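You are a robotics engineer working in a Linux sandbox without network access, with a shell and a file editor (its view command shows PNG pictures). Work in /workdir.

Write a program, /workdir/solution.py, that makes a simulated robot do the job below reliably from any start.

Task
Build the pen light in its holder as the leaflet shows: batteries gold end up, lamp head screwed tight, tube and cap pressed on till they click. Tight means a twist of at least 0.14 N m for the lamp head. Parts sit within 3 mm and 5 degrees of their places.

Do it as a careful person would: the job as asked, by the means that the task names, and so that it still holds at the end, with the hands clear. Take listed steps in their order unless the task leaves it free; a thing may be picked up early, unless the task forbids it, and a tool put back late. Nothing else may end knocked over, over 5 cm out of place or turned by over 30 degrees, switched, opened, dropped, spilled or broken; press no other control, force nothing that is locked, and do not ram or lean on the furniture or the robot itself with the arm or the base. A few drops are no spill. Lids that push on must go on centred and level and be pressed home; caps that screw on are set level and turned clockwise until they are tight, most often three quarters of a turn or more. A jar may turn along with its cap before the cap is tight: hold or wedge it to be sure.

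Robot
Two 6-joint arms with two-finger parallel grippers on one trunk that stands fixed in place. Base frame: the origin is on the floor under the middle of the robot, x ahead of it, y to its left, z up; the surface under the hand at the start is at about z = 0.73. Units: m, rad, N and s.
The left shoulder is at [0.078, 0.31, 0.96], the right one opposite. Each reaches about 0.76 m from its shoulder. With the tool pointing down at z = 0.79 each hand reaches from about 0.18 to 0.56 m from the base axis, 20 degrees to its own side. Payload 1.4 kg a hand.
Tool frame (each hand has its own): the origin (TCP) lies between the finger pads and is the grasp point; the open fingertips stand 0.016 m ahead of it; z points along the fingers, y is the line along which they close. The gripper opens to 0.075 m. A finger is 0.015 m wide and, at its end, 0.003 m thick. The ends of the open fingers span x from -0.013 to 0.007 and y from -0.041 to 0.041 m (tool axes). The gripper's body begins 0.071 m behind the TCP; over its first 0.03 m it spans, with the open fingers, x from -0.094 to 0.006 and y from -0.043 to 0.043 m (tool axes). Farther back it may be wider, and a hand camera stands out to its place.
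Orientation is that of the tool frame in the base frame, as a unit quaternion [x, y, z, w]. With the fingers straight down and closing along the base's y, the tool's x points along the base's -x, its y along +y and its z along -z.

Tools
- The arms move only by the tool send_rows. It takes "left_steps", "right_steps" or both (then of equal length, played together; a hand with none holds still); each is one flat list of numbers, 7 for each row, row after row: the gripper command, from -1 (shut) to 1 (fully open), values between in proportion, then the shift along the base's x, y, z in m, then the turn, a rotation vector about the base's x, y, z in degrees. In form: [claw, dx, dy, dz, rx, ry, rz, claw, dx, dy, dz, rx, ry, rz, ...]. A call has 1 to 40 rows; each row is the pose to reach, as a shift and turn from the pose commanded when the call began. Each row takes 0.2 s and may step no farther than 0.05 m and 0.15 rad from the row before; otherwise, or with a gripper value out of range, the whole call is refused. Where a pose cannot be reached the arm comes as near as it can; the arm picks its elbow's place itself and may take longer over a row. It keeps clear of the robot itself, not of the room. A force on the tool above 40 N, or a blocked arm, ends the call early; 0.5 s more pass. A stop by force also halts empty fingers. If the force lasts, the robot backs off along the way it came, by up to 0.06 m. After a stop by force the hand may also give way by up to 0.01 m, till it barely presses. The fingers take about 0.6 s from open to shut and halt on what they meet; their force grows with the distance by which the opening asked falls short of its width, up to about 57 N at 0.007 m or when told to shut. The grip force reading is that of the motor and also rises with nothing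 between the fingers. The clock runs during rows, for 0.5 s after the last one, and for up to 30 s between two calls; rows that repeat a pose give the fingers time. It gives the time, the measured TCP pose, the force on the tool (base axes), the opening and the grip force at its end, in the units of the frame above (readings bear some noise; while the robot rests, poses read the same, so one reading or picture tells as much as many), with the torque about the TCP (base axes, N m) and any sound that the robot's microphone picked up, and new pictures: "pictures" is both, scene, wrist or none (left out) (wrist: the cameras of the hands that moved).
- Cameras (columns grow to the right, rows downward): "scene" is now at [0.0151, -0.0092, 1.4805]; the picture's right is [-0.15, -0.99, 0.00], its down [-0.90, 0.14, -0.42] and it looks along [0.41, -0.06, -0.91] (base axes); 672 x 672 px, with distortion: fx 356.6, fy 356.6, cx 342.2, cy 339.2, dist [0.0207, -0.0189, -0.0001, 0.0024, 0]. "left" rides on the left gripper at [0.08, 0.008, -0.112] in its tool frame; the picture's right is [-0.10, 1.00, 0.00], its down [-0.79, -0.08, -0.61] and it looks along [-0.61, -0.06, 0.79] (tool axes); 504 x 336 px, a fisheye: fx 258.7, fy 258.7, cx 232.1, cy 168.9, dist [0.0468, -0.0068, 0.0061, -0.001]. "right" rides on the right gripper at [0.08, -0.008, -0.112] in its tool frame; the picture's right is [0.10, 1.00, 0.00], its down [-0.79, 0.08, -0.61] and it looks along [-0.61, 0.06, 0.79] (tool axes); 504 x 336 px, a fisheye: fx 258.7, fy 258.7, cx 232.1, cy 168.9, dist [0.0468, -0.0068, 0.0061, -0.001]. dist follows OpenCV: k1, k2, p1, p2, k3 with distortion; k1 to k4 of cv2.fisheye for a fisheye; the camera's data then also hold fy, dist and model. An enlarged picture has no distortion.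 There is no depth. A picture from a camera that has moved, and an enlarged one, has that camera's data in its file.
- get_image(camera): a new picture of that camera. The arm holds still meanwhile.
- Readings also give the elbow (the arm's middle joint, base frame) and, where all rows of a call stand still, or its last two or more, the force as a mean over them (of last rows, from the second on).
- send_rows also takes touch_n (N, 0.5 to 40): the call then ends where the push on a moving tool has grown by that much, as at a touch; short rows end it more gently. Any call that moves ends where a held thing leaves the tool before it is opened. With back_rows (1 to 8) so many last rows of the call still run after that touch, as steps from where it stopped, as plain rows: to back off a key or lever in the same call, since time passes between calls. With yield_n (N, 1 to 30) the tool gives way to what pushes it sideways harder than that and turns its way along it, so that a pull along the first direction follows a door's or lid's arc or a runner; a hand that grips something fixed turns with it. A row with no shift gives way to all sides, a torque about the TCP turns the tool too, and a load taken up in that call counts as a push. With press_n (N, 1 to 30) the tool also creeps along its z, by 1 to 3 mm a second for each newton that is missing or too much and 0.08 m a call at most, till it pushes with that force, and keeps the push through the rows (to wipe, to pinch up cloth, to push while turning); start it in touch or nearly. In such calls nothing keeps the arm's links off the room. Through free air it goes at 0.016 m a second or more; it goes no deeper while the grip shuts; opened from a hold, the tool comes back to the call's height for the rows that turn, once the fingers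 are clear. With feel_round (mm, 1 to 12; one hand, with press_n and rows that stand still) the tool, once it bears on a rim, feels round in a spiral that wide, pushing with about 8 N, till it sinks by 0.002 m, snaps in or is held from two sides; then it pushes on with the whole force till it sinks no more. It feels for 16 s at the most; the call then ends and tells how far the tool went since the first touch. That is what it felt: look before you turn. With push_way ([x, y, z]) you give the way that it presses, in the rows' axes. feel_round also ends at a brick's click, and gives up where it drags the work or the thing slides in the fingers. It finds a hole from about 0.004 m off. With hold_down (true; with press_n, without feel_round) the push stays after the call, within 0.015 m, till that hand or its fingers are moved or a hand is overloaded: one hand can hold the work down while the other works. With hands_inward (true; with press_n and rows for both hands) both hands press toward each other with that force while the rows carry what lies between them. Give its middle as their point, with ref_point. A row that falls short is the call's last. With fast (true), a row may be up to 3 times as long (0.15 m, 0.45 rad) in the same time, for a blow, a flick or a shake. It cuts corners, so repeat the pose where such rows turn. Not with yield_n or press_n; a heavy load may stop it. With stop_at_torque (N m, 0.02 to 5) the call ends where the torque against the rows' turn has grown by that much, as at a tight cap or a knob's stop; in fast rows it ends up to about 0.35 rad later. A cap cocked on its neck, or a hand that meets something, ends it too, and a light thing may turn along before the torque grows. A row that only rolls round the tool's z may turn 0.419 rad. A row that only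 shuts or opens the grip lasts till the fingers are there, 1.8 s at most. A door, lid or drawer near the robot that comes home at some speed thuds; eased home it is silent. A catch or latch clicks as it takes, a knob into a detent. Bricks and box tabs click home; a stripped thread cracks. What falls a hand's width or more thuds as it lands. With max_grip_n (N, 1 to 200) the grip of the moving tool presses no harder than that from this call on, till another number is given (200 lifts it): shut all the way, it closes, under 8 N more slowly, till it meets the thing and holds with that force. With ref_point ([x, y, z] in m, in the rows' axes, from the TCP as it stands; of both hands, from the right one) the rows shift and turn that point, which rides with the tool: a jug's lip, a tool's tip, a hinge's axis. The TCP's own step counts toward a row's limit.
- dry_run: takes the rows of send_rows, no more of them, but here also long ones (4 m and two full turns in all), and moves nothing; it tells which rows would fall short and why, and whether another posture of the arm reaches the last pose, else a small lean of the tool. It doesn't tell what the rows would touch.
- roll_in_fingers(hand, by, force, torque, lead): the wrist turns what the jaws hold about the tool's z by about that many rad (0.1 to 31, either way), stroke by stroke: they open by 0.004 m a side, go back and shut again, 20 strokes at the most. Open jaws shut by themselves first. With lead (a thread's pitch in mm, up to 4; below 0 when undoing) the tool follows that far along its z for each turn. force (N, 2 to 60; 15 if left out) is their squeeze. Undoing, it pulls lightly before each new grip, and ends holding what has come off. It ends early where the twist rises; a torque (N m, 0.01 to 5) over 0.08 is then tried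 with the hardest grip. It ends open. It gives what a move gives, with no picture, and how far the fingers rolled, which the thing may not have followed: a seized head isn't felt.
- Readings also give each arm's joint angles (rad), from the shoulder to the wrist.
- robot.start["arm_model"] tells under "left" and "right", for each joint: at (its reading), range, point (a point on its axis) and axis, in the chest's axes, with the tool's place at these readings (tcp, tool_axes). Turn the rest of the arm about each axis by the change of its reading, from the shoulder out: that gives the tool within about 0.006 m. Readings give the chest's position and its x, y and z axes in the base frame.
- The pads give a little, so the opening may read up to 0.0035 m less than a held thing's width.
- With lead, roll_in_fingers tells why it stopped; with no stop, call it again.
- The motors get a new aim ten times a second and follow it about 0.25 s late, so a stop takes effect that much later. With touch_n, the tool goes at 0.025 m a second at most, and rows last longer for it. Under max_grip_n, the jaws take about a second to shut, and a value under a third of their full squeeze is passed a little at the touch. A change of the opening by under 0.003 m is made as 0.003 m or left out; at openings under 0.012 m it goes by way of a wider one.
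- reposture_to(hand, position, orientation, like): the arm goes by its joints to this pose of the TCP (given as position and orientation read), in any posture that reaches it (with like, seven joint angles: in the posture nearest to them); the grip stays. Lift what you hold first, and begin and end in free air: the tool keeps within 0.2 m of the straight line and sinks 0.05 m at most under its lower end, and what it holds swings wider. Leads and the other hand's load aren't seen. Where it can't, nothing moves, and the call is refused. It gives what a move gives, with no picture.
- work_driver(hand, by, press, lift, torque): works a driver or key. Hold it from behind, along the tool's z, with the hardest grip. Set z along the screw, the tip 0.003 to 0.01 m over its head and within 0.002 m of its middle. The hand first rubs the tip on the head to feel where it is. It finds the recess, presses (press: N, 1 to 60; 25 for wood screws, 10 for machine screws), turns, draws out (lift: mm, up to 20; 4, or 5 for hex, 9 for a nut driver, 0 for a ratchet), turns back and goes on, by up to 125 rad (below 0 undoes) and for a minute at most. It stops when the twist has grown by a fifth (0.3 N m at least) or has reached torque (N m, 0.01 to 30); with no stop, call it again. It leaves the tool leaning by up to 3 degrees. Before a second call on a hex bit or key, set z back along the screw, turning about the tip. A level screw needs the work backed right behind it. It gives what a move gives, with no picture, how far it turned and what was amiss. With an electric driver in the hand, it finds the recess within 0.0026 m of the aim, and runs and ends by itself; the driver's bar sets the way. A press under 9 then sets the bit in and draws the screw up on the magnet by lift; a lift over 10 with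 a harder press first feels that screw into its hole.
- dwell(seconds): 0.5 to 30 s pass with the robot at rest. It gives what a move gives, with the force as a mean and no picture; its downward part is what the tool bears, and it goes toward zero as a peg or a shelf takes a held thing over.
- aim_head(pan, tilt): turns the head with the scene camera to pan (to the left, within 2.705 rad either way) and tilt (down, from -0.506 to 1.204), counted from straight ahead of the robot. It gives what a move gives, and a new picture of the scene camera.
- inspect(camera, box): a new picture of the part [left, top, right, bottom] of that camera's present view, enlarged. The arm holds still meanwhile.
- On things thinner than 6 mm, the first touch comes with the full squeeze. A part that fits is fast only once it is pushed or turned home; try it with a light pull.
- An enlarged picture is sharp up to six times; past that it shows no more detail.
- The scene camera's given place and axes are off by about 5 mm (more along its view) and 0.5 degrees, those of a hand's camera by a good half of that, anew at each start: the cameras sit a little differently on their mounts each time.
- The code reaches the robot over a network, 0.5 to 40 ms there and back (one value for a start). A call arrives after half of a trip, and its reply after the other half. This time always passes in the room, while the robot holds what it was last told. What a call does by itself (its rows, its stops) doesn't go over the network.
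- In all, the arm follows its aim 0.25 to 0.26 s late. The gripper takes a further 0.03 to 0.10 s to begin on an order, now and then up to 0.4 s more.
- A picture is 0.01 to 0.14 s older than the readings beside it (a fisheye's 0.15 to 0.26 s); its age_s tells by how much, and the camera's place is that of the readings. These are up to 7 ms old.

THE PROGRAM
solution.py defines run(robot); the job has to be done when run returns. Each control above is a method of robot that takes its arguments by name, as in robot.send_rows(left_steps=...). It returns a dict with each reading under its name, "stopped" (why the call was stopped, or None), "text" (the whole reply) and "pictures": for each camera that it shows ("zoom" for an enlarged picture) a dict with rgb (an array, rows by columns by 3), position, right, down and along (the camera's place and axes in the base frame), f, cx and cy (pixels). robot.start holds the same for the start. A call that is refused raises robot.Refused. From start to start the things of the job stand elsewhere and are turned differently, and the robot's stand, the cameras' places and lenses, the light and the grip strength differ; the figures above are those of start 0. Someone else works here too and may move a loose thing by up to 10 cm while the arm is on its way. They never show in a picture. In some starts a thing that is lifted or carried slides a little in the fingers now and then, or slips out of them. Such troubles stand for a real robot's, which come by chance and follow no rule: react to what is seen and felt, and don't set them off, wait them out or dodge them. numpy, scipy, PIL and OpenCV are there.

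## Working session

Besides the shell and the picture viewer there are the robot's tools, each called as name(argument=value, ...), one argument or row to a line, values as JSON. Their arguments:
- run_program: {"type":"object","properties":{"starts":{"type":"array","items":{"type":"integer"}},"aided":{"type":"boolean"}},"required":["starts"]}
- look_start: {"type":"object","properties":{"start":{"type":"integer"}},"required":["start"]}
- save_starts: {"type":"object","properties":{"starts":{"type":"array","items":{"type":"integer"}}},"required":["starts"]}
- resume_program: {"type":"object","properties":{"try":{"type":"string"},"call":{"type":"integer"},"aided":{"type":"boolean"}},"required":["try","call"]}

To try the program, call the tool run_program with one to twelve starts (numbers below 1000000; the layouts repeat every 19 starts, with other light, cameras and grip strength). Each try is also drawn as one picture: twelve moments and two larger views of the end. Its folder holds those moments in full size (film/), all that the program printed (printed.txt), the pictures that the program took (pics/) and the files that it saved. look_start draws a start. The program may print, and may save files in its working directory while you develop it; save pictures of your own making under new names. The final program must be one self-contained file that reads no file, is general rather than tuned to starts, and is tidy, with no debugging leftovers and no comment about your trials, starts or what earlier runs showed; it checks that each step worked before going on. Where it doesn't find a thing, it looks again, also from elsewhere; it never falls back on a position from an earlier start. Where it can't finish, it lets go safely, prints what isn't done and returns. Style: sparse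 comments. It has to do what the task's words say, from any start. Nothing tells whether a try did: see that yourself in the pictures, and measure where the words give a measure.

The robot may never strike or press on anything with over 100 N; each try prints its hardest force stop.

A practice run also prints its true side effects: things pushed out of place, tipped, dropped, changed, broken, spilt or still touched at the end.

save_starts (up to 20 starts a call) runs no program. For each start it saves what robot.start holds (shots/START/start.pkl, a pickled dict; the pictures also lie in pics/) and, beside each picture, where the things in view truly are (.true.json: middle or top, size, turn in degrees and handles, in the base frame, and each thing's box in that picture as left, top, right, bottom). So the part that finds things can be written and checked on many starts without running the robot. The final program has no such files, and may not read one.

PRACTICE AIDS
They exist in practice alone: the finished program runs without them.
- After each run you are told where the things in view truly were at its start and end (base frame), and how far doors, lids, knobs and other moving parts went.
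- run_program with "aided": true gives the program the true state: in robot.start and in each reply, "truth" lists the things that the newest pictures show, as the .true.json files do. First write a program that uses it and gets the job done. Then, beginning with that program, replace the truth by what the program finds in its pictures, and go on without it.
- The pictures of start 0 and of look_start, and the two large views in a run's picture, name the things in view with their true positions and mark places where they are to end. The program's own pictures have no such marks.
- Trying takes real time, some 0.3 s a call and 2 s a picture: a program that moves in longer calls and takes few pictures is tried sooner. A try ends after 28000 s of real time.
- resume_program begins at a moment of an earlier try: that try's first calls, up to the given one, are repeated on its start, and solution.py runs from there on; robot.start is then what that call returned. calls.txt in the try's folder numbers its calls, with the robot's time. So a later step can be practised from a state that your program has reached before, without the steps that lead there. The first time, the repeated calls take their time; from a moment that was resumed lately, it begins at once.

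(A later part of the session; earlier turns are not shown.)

```bash
cd /workdir && ls -la . src dev && wc -l src/* && cat src/a_kin.py src/b_shape.py src/c_parts.py
```

```text
.:
total 48
drwxr-xr-x  9 agent agent 4096 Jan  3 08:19 .
drwxr-xr-x 22 root  root  4096 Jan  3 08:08 ..
drwxr-xr-x  2 agent agent 4096 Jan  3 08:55 dev
drwxr-xr-x  2 agent agent 4096 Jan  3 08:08 pics
drwxr-xr-x 32 agent agent 4096 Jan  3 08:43 runs
drwxr-xr-x 61 agent agent 4096 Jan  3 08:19 shots
-rw-r--r--  1 agent agent 9079 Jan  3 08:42 solution.py
drwxr-xr-x  2 agent agent 4096 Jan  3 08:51 src
drwxr-xr-x  3 agent agent 4096 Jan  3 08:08 start0
drwxr-xr-x  2 agent agent 4096 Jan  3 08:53 tmp

dev:
total 176
drwxr-xr-x 2 agent agent  4096 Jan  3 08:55 .
drwxr-xr-x 9 agent agent  4096 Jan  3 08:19 ..
-rw-r--r-- 1 agent agent   820 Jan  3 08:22 an1.py
-rw-r--r-- 1 agent agent   850 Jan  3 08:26 an3.py
-rw-r--r-- 1 agent agent  1361 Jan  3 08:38 an5.py
-rw-r--r-- 1 agent agent  1737 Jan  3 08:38 an6.py
-rw-r--r-- 1 agent agent   343 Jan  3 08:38 an7.py
-rw-r--r-- 1 agent agent  1084 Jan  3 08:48 an8.py
-rw-r--r-- 1 agent agent  1390 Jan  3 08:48 an9.py
-rw-r--r-- 1 agent agent  1826 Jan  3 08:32 bundle.py
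-rw-r--r-- 1 agent agent  1776 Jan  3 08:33 dims.py
-rw-r--r-- 1 agent agent   544 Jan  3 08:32 dims2.py
-rw-r--r-- 1 agent agent   448 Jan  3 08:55 ed.py
-rw-r--r-- 1 agent agent  1908 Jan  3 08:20 exp1.py
-rw-r--r-- 1 agent agent  1216 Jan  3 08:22 exp2.py
-rw-r--r-- 1 agent agent  1118 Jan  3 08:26 exp3.py
-rw-r--r-- 1 agent agent  2055 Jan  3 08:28 exp4.py
-rw-r--r-- 1 agent agent  1263 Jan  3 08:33 exp5.py
-rw-r--r-- 1 agent agent  2637 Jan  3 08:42 exp6.py
-rw-r--r-- 1 agent agent  2534 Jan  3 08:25 exphead.py
-rw-r--r-- 1 agent agent  3562 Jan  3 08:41 fing.py
-rw-r--r-- 1 agent agent  1548 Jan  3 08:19 kin.py
-rw-r--r-- 1 agent agent  1346 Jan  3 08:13 kin0.py
-rw-r--r-- 1 agent agent 39175 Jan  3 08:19 layouts.json
-rw-r--r-- 1 agent agent  1210 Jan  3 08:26 mock.py
-rw-r--r-- 1 agent agent   744 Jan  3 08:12 mont.py
-rw-r--r-- 1 agent agent  2308 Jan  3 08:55 off.py
-rw-r--r-- 1 agent agent  3279 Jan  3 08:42 old_parts.py
-rw-r--r-- 1 agent agent  4810 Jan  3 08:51 old_shape.py
-rw-r--r-- 1 agent agent 10599 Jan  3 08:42 old_vision.py
-rw-r--r-- 1 agent agent  1299 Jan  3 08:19 st.py
-rw-r--r-- 1 agent agent  1281 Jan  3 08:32 vis.py

src:
total 60
drwxr-xr-x 2 agent agent  4096 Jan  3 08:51 .
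drwxr-xr-x 9 agent agent  4096 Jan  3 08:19 ..
-rw-r--r-- 1 agent agent  3908 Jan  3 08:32 a_kin.py
-rw-r--r-- 1 agent agent  5236 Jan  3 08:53 b_shape.py
-rw-r--r-- 1 agent agent  3797 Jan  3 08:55 c_parts.py
-rw-r--r-- 1 agent agent 12786 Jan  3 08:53 d_vision.py
-rw-r--r-- 1 agent agent  7414 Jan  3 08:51 e_arm.py
-rw-r--r-- 1 agent agent  8888 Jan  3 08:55 f_scene.py
  115 src/a_kin.py
  123 src/b_shape.py
   77 src/c_parts.py
  251 src/d_vision.py
  142 src/e_arm.py
  177 src/f_scene.py
  885 total
import cv2
import numpy as np
from scipy import ndimage
from scipy.spatial import ConvexHull
from scipy.spatial.transform import Rotation

UP = np.array([0.0, 0.0, 1.0])
TABLE = 0.73
SIDES = ("left", "right")


# ---------------------------------------------------------------- geometry

def unit(v):
    return v / np.maximum(np.linalg.norm(v, axis=-1, keepdims=True), 1e-12)


def norm(v):
    return np.linalg.norm(v, axis=-1)


def exp_rot(v):
    return cv2.Rodrigues(np.asarray(v, float))[0]


def log_rot(R):
    return Rotation.from_matrix(R).as_rotvec()


def pose(p=(0, 0, 0), R=None):
    T = np.eye(4)
    T[:3, 3] = p
    if R is not None:
        T[:3, :3] = R
    return T


def inv(T):
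    return pose(-T[:3, :3].T @ T[:3, 3], T[:3, :3].T)


def apply(T, points):
    return np.asarray(points, float) @ T[:3, :3].T + T[:3, 3]


def moved(T, step):
    """T shifted by step[:3] and turned about its own origin by step[3:], in outer axes."""
    turn = exp_rot(step[3:]) if len(step) == 6 else np.eye(3)
    return pose(T[:3, 3] + step[:3], turn @ T[:3, :3])


def gap(T, goal):
    return np.r_[goal[:3, 3] - T[:3, 3], log_rot(goal[:3, :3] @ T[:3, :3].T)]


def tool_axes(heading, tilt):
    """Jaws level, fingers leaning from straight down by tilt toward heading (degrees)."""
    angles = np.stack(np.broadcast_arrays(heading, 180.0 - np.asarray(tilt)), -1)
    return Rotation.from_euler("ZY", angles, degrees=True).as_matrix()


# ---------------------------------------------------------------- arm model

SHOULDER = {"left": np.array([0.06, 0.3, 0.96]), "right": np.array([0.06, -0.3, 0.96])}
UPPER_ARM, FOREARM, BEND = 0.264, np.hypot(0.245, 0.06), np.arctan2(0.06, 0.245)
WRIST_TO_TCP = np.array([0.044, 0.0, 0.1663])
Q_LOW = np.array([-2.5, -1.536, BEND, -1.536, -1.536, -2.059])
Q_HIGH = np.array([2.5, 2.059, 3.054, 1.536, 1.536, 2.059])


def joints_for(side, T):
    """Joint angles for one or many tool poses; nan where out of reach."""
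    x, z = T[..., :3, 0], T[..., :3, 2]
    wrist = T[..., :3, 3] - T[..., :3, :3] @ WRIST_TO_TCP - SHOULDER[side]
    out = unit(wrist * [1, 1, 0])
    pitch = np.arctan2((z * out).sum(-1), z[..., 2]) % (2 * np.pi)
    sin, cos = np.sin(pitch)[..., None], np.cos(pitch)[..., None]
    link, across = out * sin + UP * cos, out * cos - UP * sin
    reach = wrist - 0.074 * link - 0.02 * out
    c = ((reach ** 2).sum(-1) - UPPER_ARM ** 2 - FOREARM ** 2) / (2 * UPPER_ARM * FOREARM)
    elbow = np.arccos(np.where(np.abs(c) <= 1, c, np.nan))
    lift = np.arctan2((reach * out).sum(-1), reach[..., 2])
    lift = lift - np.arctan2(FOREARM * np.sin(elbow), UPPER_ARM + FOREARM * c)
    swing = np.arcsin(np.clip((z * np.cross(UP, out)).sum(-1), -1, 1))
    roll = np.arctan2((x * np.cross(z, across)).sum(-1), (x * across).sum(-1))
    yaw = np.arctan2(out[..., 1], out[..., 0])
    return np.stack([yaw, lift, elbow + BEND, pitch - lift - elbow - BEND, swing, roll], -1)


def chain(side, q):
    """The tool pose, a point on each joint axis, and those axes."""
    out = np.array([np.cos(q[0]), np.sin(q[0]), 0.0])
    level = np.array([-out[1], out[0], 0.0])

    def lean(angle):
        return out * np.sin(angle) + UP * np.cos(angle)

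    pitch = q[1] + q[2] + q[3]
    links = [SHOULDER[side], 0.02 * out, UPPER_ARM * lean(q[1]),
             FOREARM * lean(q[1] + q[2] - BEND), 0.074 * lean(pitch), np.zeros(3)]
    points = np.cumsum(links, 0)
    across = lean(pitch + np.pi / 2)
    z = lean(pitch) * np.cos(q[4]) + level * np.sin(q[4])
    x = across * np.cos(q[5]) + np.cross(z, across) * np.sin(q[5])
    R = np.stack([x, np.cross(z, x), z], 1)
    return pose(points[5] + R @ WRIST_TO_TCP, R), points, np.array([UP, level, level, level, -across, z])


def tool_pose(side, q):
    return chain(side, q)[0]


def jacobian(side, q):
    T, points, axes = chain(side, q)
    return np.r_[np.cross(axes, T[:3, 3] - points).T, axes.T]


# ---------------------------------------------------------------- shapes

# How the colour changes on crossing an edge inward; ANY takes every change.
NONE, ANY, LIGHT, DARK, RED, GREEN, GOLD, GLASS = range(8)
CUES = np.array([[0, 0, 0], [0, 0, 0], [0.3, 0.4, 0.3], [-0.3, -0.4, -0.3], [1, -1.1, 0],
                 [-1, 1.05, 0], [0.7, 0, -1], [-0.9, 0, 1.3]], np.float32)


def ring(radius, z, half_side=0.0, count=48):
    angle = (np.arange(count) + 0.5) * 2 * np.pi / count
    way = np.c_[np.cos(angle), np.sin(angle)]
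    return np.c_[way * radius + np.sign(way) * half_side, np.full(count, z)]


def rect(x0, x1, y0, y1, z):
    return np.array([[x1, y1, z], [x0, y1, z], [x0, y0, z], [x1, y0, z]], float)


class Shape:
    """Sampled edges and convex pieces of a rigid thing. Measures are given in mm."""

    def __init__(self):
        self.edges = np.zeros((0, 7, 3))  # point, tangent, two normals, two inward ways, three cues
        self.pieces, self.tinted, self.hulls = [], [], []

    @property
    def corners(self):
        return np.concatenate(self.pieces)

    def solid(self, points, tinted=True):
        """A convex piece; a tinted one has the colour by which the thing is found."""
        points = np.reshape(points, (-1, 3)) / 1000.0
        self.hulls.append(np.unique(ConvexHull(points).equations.round(6), axis=0))
        self.pieces.append(points)
        self.tinted.append(tinted)
        return self

    def loft(self, rings, cues, creases=None, spacing=0.002):
        """A skin over the rings: a silhouette cue for each band, and cues for rings seen face on."""
        rings = np.array(rings) / 1000.0
        after = np.roll(rings, -1, 1)
        middle = (rings[:-1] + rings[1:] + after[:-1] + after[1:]) / 4
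        normal = unit(np.cross(after[1:] - rings[:-1], rings[1:] - after[:-1]))
        rows = [self.edges]

        def add(a, b, middles, normals, marks):
            tangent = unit(b - a)
            ways = [unit(np.cross(tangent, np.cross(m - a, tangent))) for m in middles]
            counts = np.maximum(np.round(norm(b - a) / spacing), 1).astype(int) * any(marks)
            share = np.concatenate([(np.arange(n) + 0.5) / max(n, 1) for n in counts])
            row = np.repeat(np.stack([a, tangent, *normals, *ways, a * 0 + marks], 1), counts, 0)
            row[:, 0] += share[:, None] * np.repeat(b - a, counts, 0)
            rows.append(row)

        for k, cue in enumerate(cues):
            if rings[k + 1, 0, 2] != rings[k, 0, 2]:
                add(rings[k], rings[k + 1], (middle[k], np.roll(middle[k], 1, 0)),
                    (normal[k], np.roll(normal[k], 1, 0)), (cue, cue, NONE))
            if k:
                add(rings[k], after[k], middle[k - 1:k + 1], normal[k - 1:k + 1],
                    (cues[k - 1], cue, (creases or {}).get(k, NONE)))
        self.edges = np.concatenate(rows)
        return self

    def lathe(self, profile, cues, creases=None):
        return self.loft([ring(r, z) for r, z in profile], cues, creases)

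    def drum(self, radius, low, high, tinted=True):
        return self.solid([ring(radius, low, count=24), ring(radius, high, count=24)], tinted)

    def box(self, x0, x1, y0, y1, low, high, cue):
        x, y = (x0 + x1) / 2, (y0 + y1) / 2
        walls = [rect(x0, x1, y0, y1, low), rect(x0, x1, y0, y1, high)]
        rings = [rect(x, x, y, y, low), *walls, rect(x, x, y, y, high)]
        return self.loft(rings, [cue] * 3, spacing=0.003).solid(walls)

    def outline(self, eye):
        """Points, tangents, inward ways and cues of the edges that face the eye."""
        e = self.edges
        ray = eye - e[:, 0]
        one, two = (ray * e[:, 2]).sum(1) > 0, (ray * e[:, 3]).sum(1) > 0
        cue = np.select([one & two, one, two], [e[:, 6, 2], e[:, 6, 0], e[:, 6, 1]], NONE).astype(int)
        inward = np.where(one[:, None], e[:, 4], e[:, 5])
        inward = np.where((one & two)[:, None], inward, -unit(e[:, 2] + e[:, 3]))
        keep = cue != NONE
        return e[keep, 0], e[keep, 1], inward[keep], cue[keep]

    def hides(self, eye, points, margin):
        hidden = np.zeros(len(points), bool)
        for planes in self.hulls:
            start = planes[:, :3] @ eye + planes[:, 3] - margin
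            slope = (points - eye) @ planes[:, :3].T + 1e-12
            at = -start / slope
            enter = np.where(slope < 0, at, 0).max(1, initial=0)
            hidden |= enter < np.where(slope > 0, at, 1).min(1, initial=1)
        return hidden


class Body:
    """A shape, or a bare frame, posed in its parent or else in the base frame."""

    def __init__(self, shape, T, parent=None):
        self.shape, self.T, self.parent = shape, T, parent

    @property
    def world(self):
        return self.parent.world @ self.T if self.parent else self.T

    @property
    def middle(self):
        corners = self.shape.corners
        return apply(self.world, (corners.min(0) + corners.max(0)) / 2)

    def nudge(self, step):
        self.T = moved(self.T, step)

    def lineage(self):
        return [self] + (self.parent.lineage() if self.parent else [])

    def attach(self, parent):
        self.T, self.parent = inv(parent.world) @ self.world if parent else self.world, parent


# ---------------------------------------------------------------- the things of the job

def grip_shape():
    body = [ring(7.5, -55, 10.5, 24), ring(7.5, -13.5, 10.5, 24), ring(6, -12, 10.5, 24)]
    neck = [(15.55, -12), (15.55, -4), (15.3, -3), (15.3, 0), (13.5, 0), (0, 0)]
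    return (Shape().loft(body + [ring(0, -12, 0, 24)], [ANY] * 3).solid(body, False)
            .lathe(neck, [ANY, NONE, ANY, ANY, NONE], {4: LIGHT}).drum(15.3, -14, 0, False))


def head_shape():
    profile = [(0, 0), (18.9, 0), (18.9, 2), (19.4, 2.5), (19.4, 20.8), (18.9, 21.3), (18.9, 23.3),
               (14.5, 23.3), (14.5, 30.3), (13, 31.8), (0, 31.8)]
    dome = [(0, 32), (5.7, 32.1), (5.2, 34), (3.5, 35.4), (0, 36)]
    return (Shape().lathe(profile, [DARK] * 7 + [ANY] * 3).lathe(dome, [LIGHT] * 4)
            .drum(18.9, 0, 23.3).drum(14.3, 21, 30.5).drum(5.5, 30, 35.5, False))


def tube_shape():
    profile = [(0, 0), (17, 0), (17, 3), (17, 109), (17, 112), (0, 112)]
    shape = Shape().lathe(profile, [ANY, ANY, GLASS, ANY, ANY], dict.fromkeys(range(1, 5), ANY))
    shape.drum(17, 0, 112).hulls.clear()  # clear, so it hides nothing
    return shape.lathe([(14.9, 8), (14.9, 104)], [GLASS])


def finger_shape(sign):
    cuts = [(-88, 7, 2, 25, -57), (-51, 7, 1.5, 19, -40), (-37, 7.5, 1.2, 12.6, -25),
            (-18, 6.5, 0, 6.8, -2), (-10.8, 7.5, 0, 4.5, 6), (-3, 7.5, 0.1, 2.8, 16)]
    rings = [(rect(*cut) * [1, sign, 1])[::sign] for cut in cuts]
    shape = Shape().loft(rings + [np.tile(rings[-1].mean(0), (4, 1))], [NONE] * 2 + [DARK] * 4, spacing=0.0015)
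    for pair in zip(rings, rings[1:]):
        shape.solid(pair)
    return shape


def palm_shape():
    shape = Shape()
    for *sides, low, high in [(-90, 7, -50, 50, -85, -57), (-75, -13, -31, 31, -200, -85),
                              (72, 104, -22, 22, -138, -104)]:
        shape.solid([rect(*sides, low), rect(*sides, high)])
    return shape


class Kind:
    """A round part. Its frame lies in the middle of its lower end, with z along its axis."""

    def __init__(self, name, colour, shape, squeeze, holds, two_ended=False):
        self.name, self.colour, self.shape, self.two_ended = name, colour, shape, two_ended
        self.radius, self.height = norm(shape.corners[:, :2]).max(), shape.corners[:, 2].max()
        self.squeeze = squeeze
        self.holds = holds  # height on the axis, the point of the pads that goes there, and a cost


PAD, PAD_END = np.array([0.001, 0, 0.008]), np.array([0.004, 0, 0.0125])
BATTERY = Kind("battery", "green", Shape().lathe(
    [(0, 0), (5.15, 0), (5.15, 31), (5.15, 43.6), (0, 43.6)], [GREEN, GREEN, GOLD, GOLD], {2: GREEN}
).drum(5.15, 0, 31).drum(5.15, 29, 43.6, False), 25, [(0.037, PAD, 0), (0.038, PAD_END, 1)])
HEAD = Kind("lamp head", "dark", head_shape(), 25, [(0.015, PAD, 0), (0.02, PAD_END, 2), (0.0295, PAD_END, 4)])
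TUBE = Kind("clear tube", "glass", tube_shape(), 25, [(0.05, PAD, 0), (0.075, PAD, 0.5), (0.095, PAD, 0.7)], True)
LINER = Kind("pink liner", "pink", Shape().lathe(
    [(0, 0), (14.1, 0), (14.1, 100), (12.8, 100), (0, 100)], [RED] * 3 + [NONE], {3: LIGHT}
).drum(14.1, 0, 100), 10, [(0.09, PAD, 0)], True)
CAP = Kind("end cap", "pink", Shape().lathe(
    [(0, 0), (17.4, 0), (19.8, 0), (19.8, 16.1), (17, 19), (0, 19)], [NONE] + [RED] * 4, {1: ANY}
).drum(19.8, 0, 16.1).drum(17, 0, 19), 20, [(0.013, PAD, 0), (0.012, PAD_END, 2)])

HOLDER = Shape().box(-30, 30, -30, 30, 0, 36, DARK).box(-11.7, 11.7, -52, 52, 0, 4, DARK)
BLOCK = Shape().box(-65, 65, -22, 22, 0, 18, ANY)
NECK = pose([0, 0, 0.091])  # the top of the grip, in its holder
SLOTS = [pose([x, 0, 0.005]) for x in (-0.04, 0, 0.04)]


class Part(Body):
    def __init__(self, kind, T, parent=None):
        super().__init__(kind.shape, T, parent)
        self.kind = kind
```

```bash
cd /workdir && cat src/d_vision.py src/e_arm.py
```

```text
# ---------------------------------------------------------------- fitting shapes to pictures

def spread(shift_mm, turn_deg):
    """The covariance of a pose from its standard deviations."""
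    return np.diag(np.r_[np.ones(3) * shift_mm / 1000, np.radians(np.ones(3) * turn_deg)] ** 2 + 1e-12)


class View:
    """An enlarged, undistorted picture and the camera frame that it was taken from."""

    def __init__(self, picture, camera, gain):
        self.camera, self.f = camera, picture["f"]
        self.centre = np.array([picture["cx"], picture["cy"]])
        self.rgb = cv2.GaussianBlur((picture["rgb"] * gain).astype(np.float32), (0, 0), 0.9)
        self.size = len(self.rgb)
        self.responses = {}
        self.slopes = None

    def project(self, points):
        local = apply(inv(self.camera.world), points)
        return self.centre + self.f * local[..., :2] / np.maximum(local[..., 2:], 1e-3)

    def on_level(self, pixels, z):
        T = self.camera.world
        flat = (np.asarray(pixels, float) - self.centre) / self.f
        ray = flat @ T[:3, :2].T + T[:3, 2]
        return T[:3, 3] + ray * (z - T[2, 3]) / ray[..., 2:]

    def draw(self, bodies):
        """Marks 1 where the bodies should show their tint, and 2 on the rest of them."""
        pieces = [(apply(body.world, piece), tinted) for body in bodies
                  for piece, tinted in zip(body.shape.pieces, body.shape.tinted)]
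        marks, eye = np.zeros((self.size, self.size), np.uint8), self.camera.world[:3, 3]
        for points, tinted in sorted(pieces, key=lambda piece: -norm(piece[0].mean(0) - eye)):
            pixels = np.round(16 * np.clip(self.project(points), -1e3, 2e3)).astype(np.int32)
            cv2.fillConvexPoly(marks, cv2.convexHull(pixels), 1 if tinted else 2, shift=4)
        return marks

    def sample(self, image, pixels):
        return cv2.remap(image, pixels.astype(np.float32), None, cv2.INTER_LINEAR,
                         borderMode=cv2.BORDER_REPLICATE)

    def response(self, cue, sector):
        """At half size: how well each place shows an edge with this cue and inward direction."""
        if self.slopes is None:
            small = self.rgb[::2, ::2]
            level = cv2.blur(small.mean(2), (7, 7))[..., None] + 30
            self.slopes = [cv2.Sobel(small, -1, 1 - i, i) / 8 / level for i in (0, 1)]
        if (cue, sector) not in self.responses:
            cos, sin = float(np.cos(sector * np.pi / 12)), float(np.sin(sector * np.pi / 12))
            gx, gy = self.slopes
            across, along = gx * cos + gy * sin, gy * cos - gx * sin
            if cue == ANY:
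                strength = 0.6 * (norm(across) - 1.5 * norm(along))
            else:
                strength = across @ CUES[cue] - 1.5 * np.abs(along @ CUES[cue])
            strength = np.maximum(strength - 0.005, 0)
            strength = cv2.dilate(strength / (strength + 0.02), np.ones((2, 2)))
            self.responses[cue, sector] = cv2.blur(strength, (2, 2), anchor=(0, 0))
        return self.responses[cue, sector]


class Outline:
    """The edges of a body that one view should show."""

    def __init__(self, view, body, others, border=3):
        self.view, self.body = view, body
        eye, T = view.camera.world[:3, 3], body.world
        local, tangent, inward, cue = body.shape.outline(apply(inv(T), eye))
        points = apply(T, local)
        pixels = view.project(points)
        keep = ((pixels > border) & (pixels < view.size - 1 - border)).all(1)
        keep &= ~body.shape.hides(apply(inv(T), eye), local, -0.0005)
        self.facing = keep.sum()
        for other in others:
            if other is not body and keep.any():
                back = inv(other.world)
                keep[keep] = ~other.shape.hides(apply(back, eye), apply(back, points[keep]), 0.0008)
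        self.local, self.pixels, self.cue = local[keep], pixels[keep], cue[keep]
        ahead, inside = (view.project(apply(T, self.local + 1e-4 * way[keep])) - self.pixels
                         for way in (tangent, inward))
        self.normal = unit(ahead)[:, ::-1] * [1, -1]
        self.normal *= np.sign((self.normal * inside).sum(1))[:, None]

    def __len__(self):
        return len(self.cue)

    def offsets(self, reach):
        """For each point, how many pixels inward its edge is seen, and how clearly (0 to 1)."""
        steps = np.arange(-int(2 * reach) - 3, int(2 * reach) + 4)
        line = self.pixels[:, None] + steps[:, None] * self.normal[:, None]
        beside = (self.normal[:, ::-1] * [1.5, -1.5])[:, None]
        colour = sum(self.view.sample(self.view.rgb, line + k * beside) for k in (-1, 0, 1)) / 3
        slope = (colour[:, 2:] - colour[:, :-2]) / 2 / (colour.mean((1, 2), keepdims=True) + 30)
        edge = np.where((self.cue == ANY)[:, None], 0.6 * norm(slope), (slope * CUES[self.cue][:, None]).sum(2))
        before, here, after = edge[:, :-2], edge[:, 1:-1], edge[:, 2:]
        place = steps[2:-2] + 0.5 * (after - before) / np.maximum(2 * here - before - after, 1e-6)
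        clear = np.maximum(here - 0.006, 0) * ((here > before) & (here >= after))
        clear = clear / (clear + 0.015)
        best = np.arange(len(self)), (clear * np.exp(-0.5 * (place / reach) ** 2)).argmax(1)
        return np.clip(place[best], -50, 50), clear[best]

    def support(self, within=1.5):
        """The share of the outline that the picture confirms."""
        if len(self) < 8:
            return 0.0
        offset, clear = self.offsets(within)
        return float(((np.abs(offset) < within) & (clear > 0.15)).mean())

    def rows(self, directions, free):
        """How each point moves along its direction in the picture as the free bodies move."""
        camera = self.view.camera
        points = apply(self.body.world, self.local)
        local = apply(inv(camera.world), points)
        pull = np.c_[directions, -(directions * local[:, :2]).sum(1) / local[:, 2]] * self.view.f / local[:, 2:]
        pull = pull @ camera.world[:3, :3].T
        blocks = []
        for body in free:
            sign = (body in self.body.lineage()) - (body in camera.lineage())
            axes = body.parent.world[:3, :3] if body.parent else np.eye(3)
            blocks += [sign * pull @ axes, sign * np.cross(points - body.world[:3, 3], pull) @ axes]
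        return np.hstack(blocks)

    def flow(self, free):
        return np.stack([self.rows(np.tile(axis, (len(self), 1)), free) for axis in np.eye(2)], 1)


class Fit:
    """Moves the free bodies, within their covariances, till outlines lie on the edges in the views."""

    def __init__(self, free, covariance, occluders):
        self.free, self.occluders = free, occluders
        self.start = [body.T for body in free]
        self.prior = self.information = np.linalg.inv(covariance)
        self.pins = []

    def away(self):
        return np.concatenate([gap(T, body.T) for T, body in zip(self.start, self.free)])

    def undo(self):
        for T, body in zip(self.start, self.free):
            body.T = T

    def step(self, rows, errors, weights):
        rows, errors, weights = np.concatenate(rows), np.concatenate(errors), np.concatenate(weights)
        self.information = self.prior + rows.T @ (rows * weights[:, None])
        change = np.linalg.solve(self.information, rows.T @ (weights * errors) - self.prior @ self.away())
        for body, part in zip(self.free, change.reshape(-1, 6)):
            body.nudge(part)

    def search(self, view, bodies):
        """Tries the warps and shifts of the outlines that the uncertainty allows, and pins them at the best."""
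        lines = [line for line in (Outline(view, body, self.occluders) for body in bodies) if len(line)]
        if sum(map(len, lines)) < 12:
            return
        pixels, normal, cue = (np.concatenate([getattr(line, key) for line in lines])
                               for key in ("pixels", "normal", "cue"))
        flow = np.concatenate([line.flow(self.free) for line in lines])
        flow = flow @ np.linalg.cholesky(np.linalg.inv(self.information))
        drift = flow.mean(0)
        _, sizes, modes = np.linalg.svd(np.einsum("na,nak->nk", normal, flow - drift), full_matrices=False)
        sizes, modes = sizes[:4] / np.sqrt(len(cue)) + 1e-9, modes[:4]
        for pitch in 2.5 * 1.2 ** np.arange(20):
            ticks = [np.arange(-int(2.8 * size / pitch), int(2.8 * size / pitch) + 1) * pitch / size for size in sizes]
            if np.prod([len(t) for t in ticks]) < 700:
                break
        grid = np.stack(np.meshgrid(*ticks), -1).reshape(-1, len(ticks))
        used = modes[[len(t) > 1 for t in ticks]]
        scatter = drift @ drift.T - drift @ used.T @ used @ drift.T + 9 * np.eye(2)
        half = np.minimum(1.8 * np.sqrt(np.diag(scatter)), 110).astype(int)
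        shifts = 2.0 * np.stack(np.meshgrid(*(np.arange(-h, h + 1) for h in half)), -1)
        unlikely = 0.004 * ((shifts @ np.linalg.inv(scatter)) * shifts).sum(-1)
        pick = np.linspace(0, len(cue) - 1, min(len(cue), 150)).astype(int)
        sectors = np.round(np.arctan2(normal[pick, 1], normal[pick, 0]) * 12 / np.pi).astype(int) % 24
        maps = [view.response(c, s) for c, s in zip(cue[pick], sectors)]
        (high, wide), size, best = unlikely.shape, len(maps[0]), (-np.inf,)
        for amounts in grid[norm(grid) < 3.3]:
            warp = flow @ (amounts @ modes)
            corners = np.round((pixels + warp)[pick] / 2).astype(int) - half
            total = np.zeros(unlikely.shape, np.float32)
            for (x, y), response in zip(corners.tolist(), maps):
                x0, y0, x1, y1 = max(x, 0), max(y, 0), min(x + wide, size), min(y + high, size)
                if x1 > x0 and y1 > y0:
                    total[y0 - y:y1 - y, x0 - x:x1 - x] += response[y0:y1, x0:x1]
            total = total / len(pick) - unlikely - 0.004 * amounts @ amounts
            if total.max() > best[0]:
                best = total.max(), pixels + warp + shifts.reshape(-1, 2)[total.argmax()]
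        self.pins += zip(lines, np.split(best[1], np.cumsum([len(line) for line in lines])))
        for _ in range(3):
            rows = [line.flow(self.free).reshape(2 * len(line), -1) for line, _ in self.pins]
            errors = [(goal - line.view.project(apply(line.body.world, line.local))).ravel()
                      for line, goal in self.pins]
            self.step(rows, errors, [np.full(len(e), 0.003) for e in errors])

    def refine(self, view, bodies):
        for reach in (6, 5, 4, 3, 2.5, 2, 1.5, 1.5):
            rows, errors, weights = [], [], []
            for line in (Outline(view, body, self.occluders) for body in bodies):
                if len(line):
                    offset, clear = line.offsets(reach)
                    rows.append(line.rows(line.normal, self.free))
                    errors.append(offset)
                    weights.append(0.5 * clear / (1 + (offset / reach) ** 2) ** 2 / reach)
            if rows:
                self.step(rows, errors, weights)


class Belief:
    """The joint covariance of all that is estimated, six numbers for each member."""

    def __init__(self):
        self.members, self.cov = [], np.zeros((0, 0))

    def index(self, *members):
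        return np.concatenate([6 * self.members.index(member) + np.arange(6) for member in members])

    def block(self, *members):
        at = self.index(*members)
        return self.cov[np.ix_(at, at)]

    def loosen(self, member, cov):
        at = self.index(member)
        self.cov[np.ix_(at, at)] += cov

    def reset(self, member, cov):
        if member not in self.members:
            self.members.append(member)
            self.cov = np.pad(self.cov, (0, 6))
        self.carry(member, [member], np.zeros((6, 6)), cov)

    def carry(self, member, sources, weights, noise):
        """The member's error becomes a weighted sum of the sources' errors, plus noise."""
        to, of = self.index(member), self.index(*sources)
        self.cov[to] = weights @ self.cov[of]
        self.cov[:, to] = self.cov[:, of] @ weights.T
        self.loosen(member, noise)

    def fit(self, view, bodies, occluders):
        involved = [link for body in [view.camera] + bodies for link in body.lineage()]
        free = [member for member in self.members if member in involved]
        return Fit(free, self.block(*free), occluders)

    def absorb(self, fit):
        gain = self.cov[:, self.index(*fit.free)] @ fit.prior
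        for member, step in zip(self.members, (gain @ fit.away()).reshape(-1, 6)):
            if member not in fit.free:
                member.nudge(step)
        self.cov = self.cov - gain @ (self.block(*fit.free) - np.linalg.inv(fit.information)) @ gain.T
        self.cov = (self.cov + self.cov.T) / 2


# ---------------------------------------------------------------- cameras and arms

TABLE_COLOUR = np.array([161.0, 148.0, 110.0])
STIFFNESS = np.array([80.0, 80, 80, 10, 10, 10])  # N m per rad
FRICTION = np.array([0.008, 0.016, 0.018, 0.016, 0.016, 0.011])  # rad that a joint trails its command
RUN_UP = np.array([1, 1, 1, 1, -1, 1])  # joints come to rest moving this way; backing off lifts the hand
SLACK = spread(2.5, 0.35)  # of the hand's true pose, beyond what the joint offsets explain
OPEN = 0.075


class Setback(Exception):
    """A step went wrong and may be tried again."""


class Camera(Body):
    def __init__(self, robot, name, picture, hand=None):
        u, _, v = np.linalg.svd(np.stack([picture[axis] for axis in ("right", "down", "along")], 1))
        super().__init__(None, pose(picture["position"], u @ v))
        self.attach(hand)
        self.robot, self.name, self.lens = robot, name, picture
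        rgb = np.asarray(picture["rgb"])
        self.size = np.array(rgb.shape[1::-1])
        spots = self.pixels(np.mgrid[0.22:0.75:30j, -0.6:0.6:60j, TABLE:1].reshape(3, -1).T).astype(int)
        spots = spots[((spots >= 0) & (spots < self.size)).all(1)]
        colours = rgb[spots[:, 1], spots[:, 0]] + 1.0
        gain = TABLE_COLOUR / np.median(colours[colours.sum(1) > 0.7 * np.median(colours.sum(1))], 0)
        self.gain = gain / gain.mean()

    def pixels(self, points):
        """Roughly where points lie in the whole picture."""
        local = apply(inv(self.world), points)
        angle = np.minimum(np.arctan2(norm(local[..., :2]), local[..., 2]), 1.5)[..., None]
        radius = angle if self.lens.get("model") == "fisheye" else np.tan(angle)
        return [self.lens["cx"], self.lens["cy"]] + self.lens["f"] * radius * unit(local[..., :2])

    def view(self, point, radius):
        half = self.lens["f"] * radius / norm(point - self.world[:3, 3])
        half = np.clip(half, self.size[0] / 12, self.size.min() / 2 - 1)
        middle = np.clip(self.pixels(point), half + 0.5, self.size - half - 0.5)
        reply = self.robot.inspect(camera=self.name, box=np.r_[middle - half, middle + half].tolist())
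        return View(reply["pictures"]["zoom"], self, self.gain)


class Arm:
    """q holds the joints as read and aim as commanded; hand is where the tool is believed to truly be."""

    def __init__(self, robot, side, belief):
        self.robot, self.side, self.belief = robot, side, belief
        self.q = self.aim = self.joints_in(robot.start)
        self.offset, self.sag = np.zeros(6), np.zeros(6)
        self.opening, self.width, self.held = OPEN, OPEN, None
        self.hand = Body(palm_shape(), tool_pose(side, self.q))
        self.fingers = [Body(finger_shape(sign), pose(), self.hand) for sign in (1, -1)]
        self.camera = Camera(robot, side, robot.start["pictures"][side], self.hand)
        belief.reset(self, np.diag(np.radians([1, 1.5, 2, 3.5, 1.5, 2.5]) ** 2))
        belief.reset(self.hand, SLACK)
        belief.carry(self.hand, [self], jacobian(side, self.q), SLACK)
        self.read(robot.start)

    def nudge(self, step):
        self.offset = self.offset + step

    def joints_in(self, reply):
        angles, mirror = reply[self.side + "_joint angles"], 1 if self.side == "right" else -1
        return np.array([mirror * angles[0], angles[1], angles[3], angles[4],
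                         mirror * (np.pi / 2 - angles[5]), mirror * angles[6]])

    def pose_at(self, q):
        return tool_pose(self.side, q + self.offset)

    def joints(self, T):
        """The readings at which the hand truly has the pose T, which is not far from its present one."""
        q = joints_for(self.side, moved(T, gap(self.hand.T, self.pose_at(self.q)))) - self.offset
        if not ((q > Q_LOW + 0.02) & (q < Q_HIGH - 0.02)).all():
            raise Setback("a pose is out of reach")
        return q

    def rates(self, point):
        """How a point that rides with the hand moves with each joint."""
        _, points, axes = chain(self.side, self.q + self.offset)
        return np.cross(axes, point - points).T

    def read(self, reply):
        old, new = self.q, self.joints_in(reply)
        keep = np.exp(-np.abs(new - old).sum())
        self.hand.T = moved(self.pose_at(new), keep * gap(self.pose_at(old), self.hand.T))
        by_offset = jacobian(self.side, new + self.offset) - keep * jacobian(self.side, old + self.offset)
        self.belief.carry(self.hand, [self.hand, self], np.c_[keep * np.eye(6), by_offset], (1 - keep ** 2) * SLACK)
        self.q, self.reply, self.width = new, reply, reply[self.side + "_width"]
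        for finger, sign in zip(self.fingers, (1, -1)):
            finger.T = pose([0, sign * self.width / 2, 0])

    def play(self, path, **options):
        """Commands one row for each set of joint angles."""
        path = np.clip(path, Q_LOW + 0.005, Q_HIGH - 0.005)
        for at in range(0, len(path), 40):
            start, rows = tool_pose(self.side, self.aim), []
            for q in path[at:at + 40]:
                step = gap(start, tool_pose(self.side, q))
                rows += [2 * self.opening / OPEN - 1, *step[:3], *np.degrees(step[3:])]
            reply = self.robot.send_rows(**{self.side + "_steps": [float(x) for x in rows]}, **options)
            self.read(reply)
            self.aim = q
            if reply["stopped"] or "out of reach" in reply["text"]:
                self.aim = self.q
                raise Setback(f"the {self.side} arm stopped: {reply['stopped'] or 'out of reach'}")

    def move(self, *stops, pace=1.0, rest=2, **options):
        """Commands straight joint paths through the stops, eased at both ends of each."""
        path = [self.aim]
        for stop in stops:
            start = path[-1]
            speeds = np.array([jacobian(self.side, q) @ (stop - start) for q in np.linspace(start, stop, 4)])
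            count = int(max(norm(speeds[:, :3]).max() / 0.03, norm(speeds[:, 3:]).max() / 0.09) / pace) + 1
            share = np.arange(1, count + 1)[:, None] / count
            path += list(start + (stop - start) * share ** 2 * (3 - 2 * share))
        self.play(path[1:] + path[-1:] * rest, **options)

    def glide(self, poses, pace=0.3):
        """Follows true poses, commanding each joint ahead by what its friction takes."""
        path = np.array([self.q] + [self.joints(T) for T in poses])
        lead = FRICTION * np.clip(np.diff(path, axis=0) / 0.002, -1, 1) + self.sag
        self.move(self.q + lead[0], *(path[1:] + lead), pace=pace)

    def glide_to(self, T, pace=0.3):
        step = gap(self.hand.T, T)
        count = int(norm(step[:3]) / 0.008) + 1
        self.glide([moved(self.hand.T, step * (k + 1) / count) for k in range(count)], pace)

    def run_up(self, goal, joints):
        """Brings some joints to their goal from one side, so that friction leaves them where it did before."""
        moving = np.isin(np.arange(6), joints)
        back, end = (np.where(moving, goal + RUN_UP * lead, self.q) + self.sag
                     for lead in (-1.2 * FRICTION - 0.012, FRICTION))
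        self.move(back, back, (back + end) / 2, (back + 3 * end) / 4, end)
        self.sag = self.sag + np.where(moving, 0.7 * np.clip(goal - self.q, -0.02, 0.02), 0)

    def set_jaws(self, opening, squeeze=200):
        self.opening = min(opening, OPEN)
        self.play([self.aim] * 3, max_grip_n=squeeze)
```

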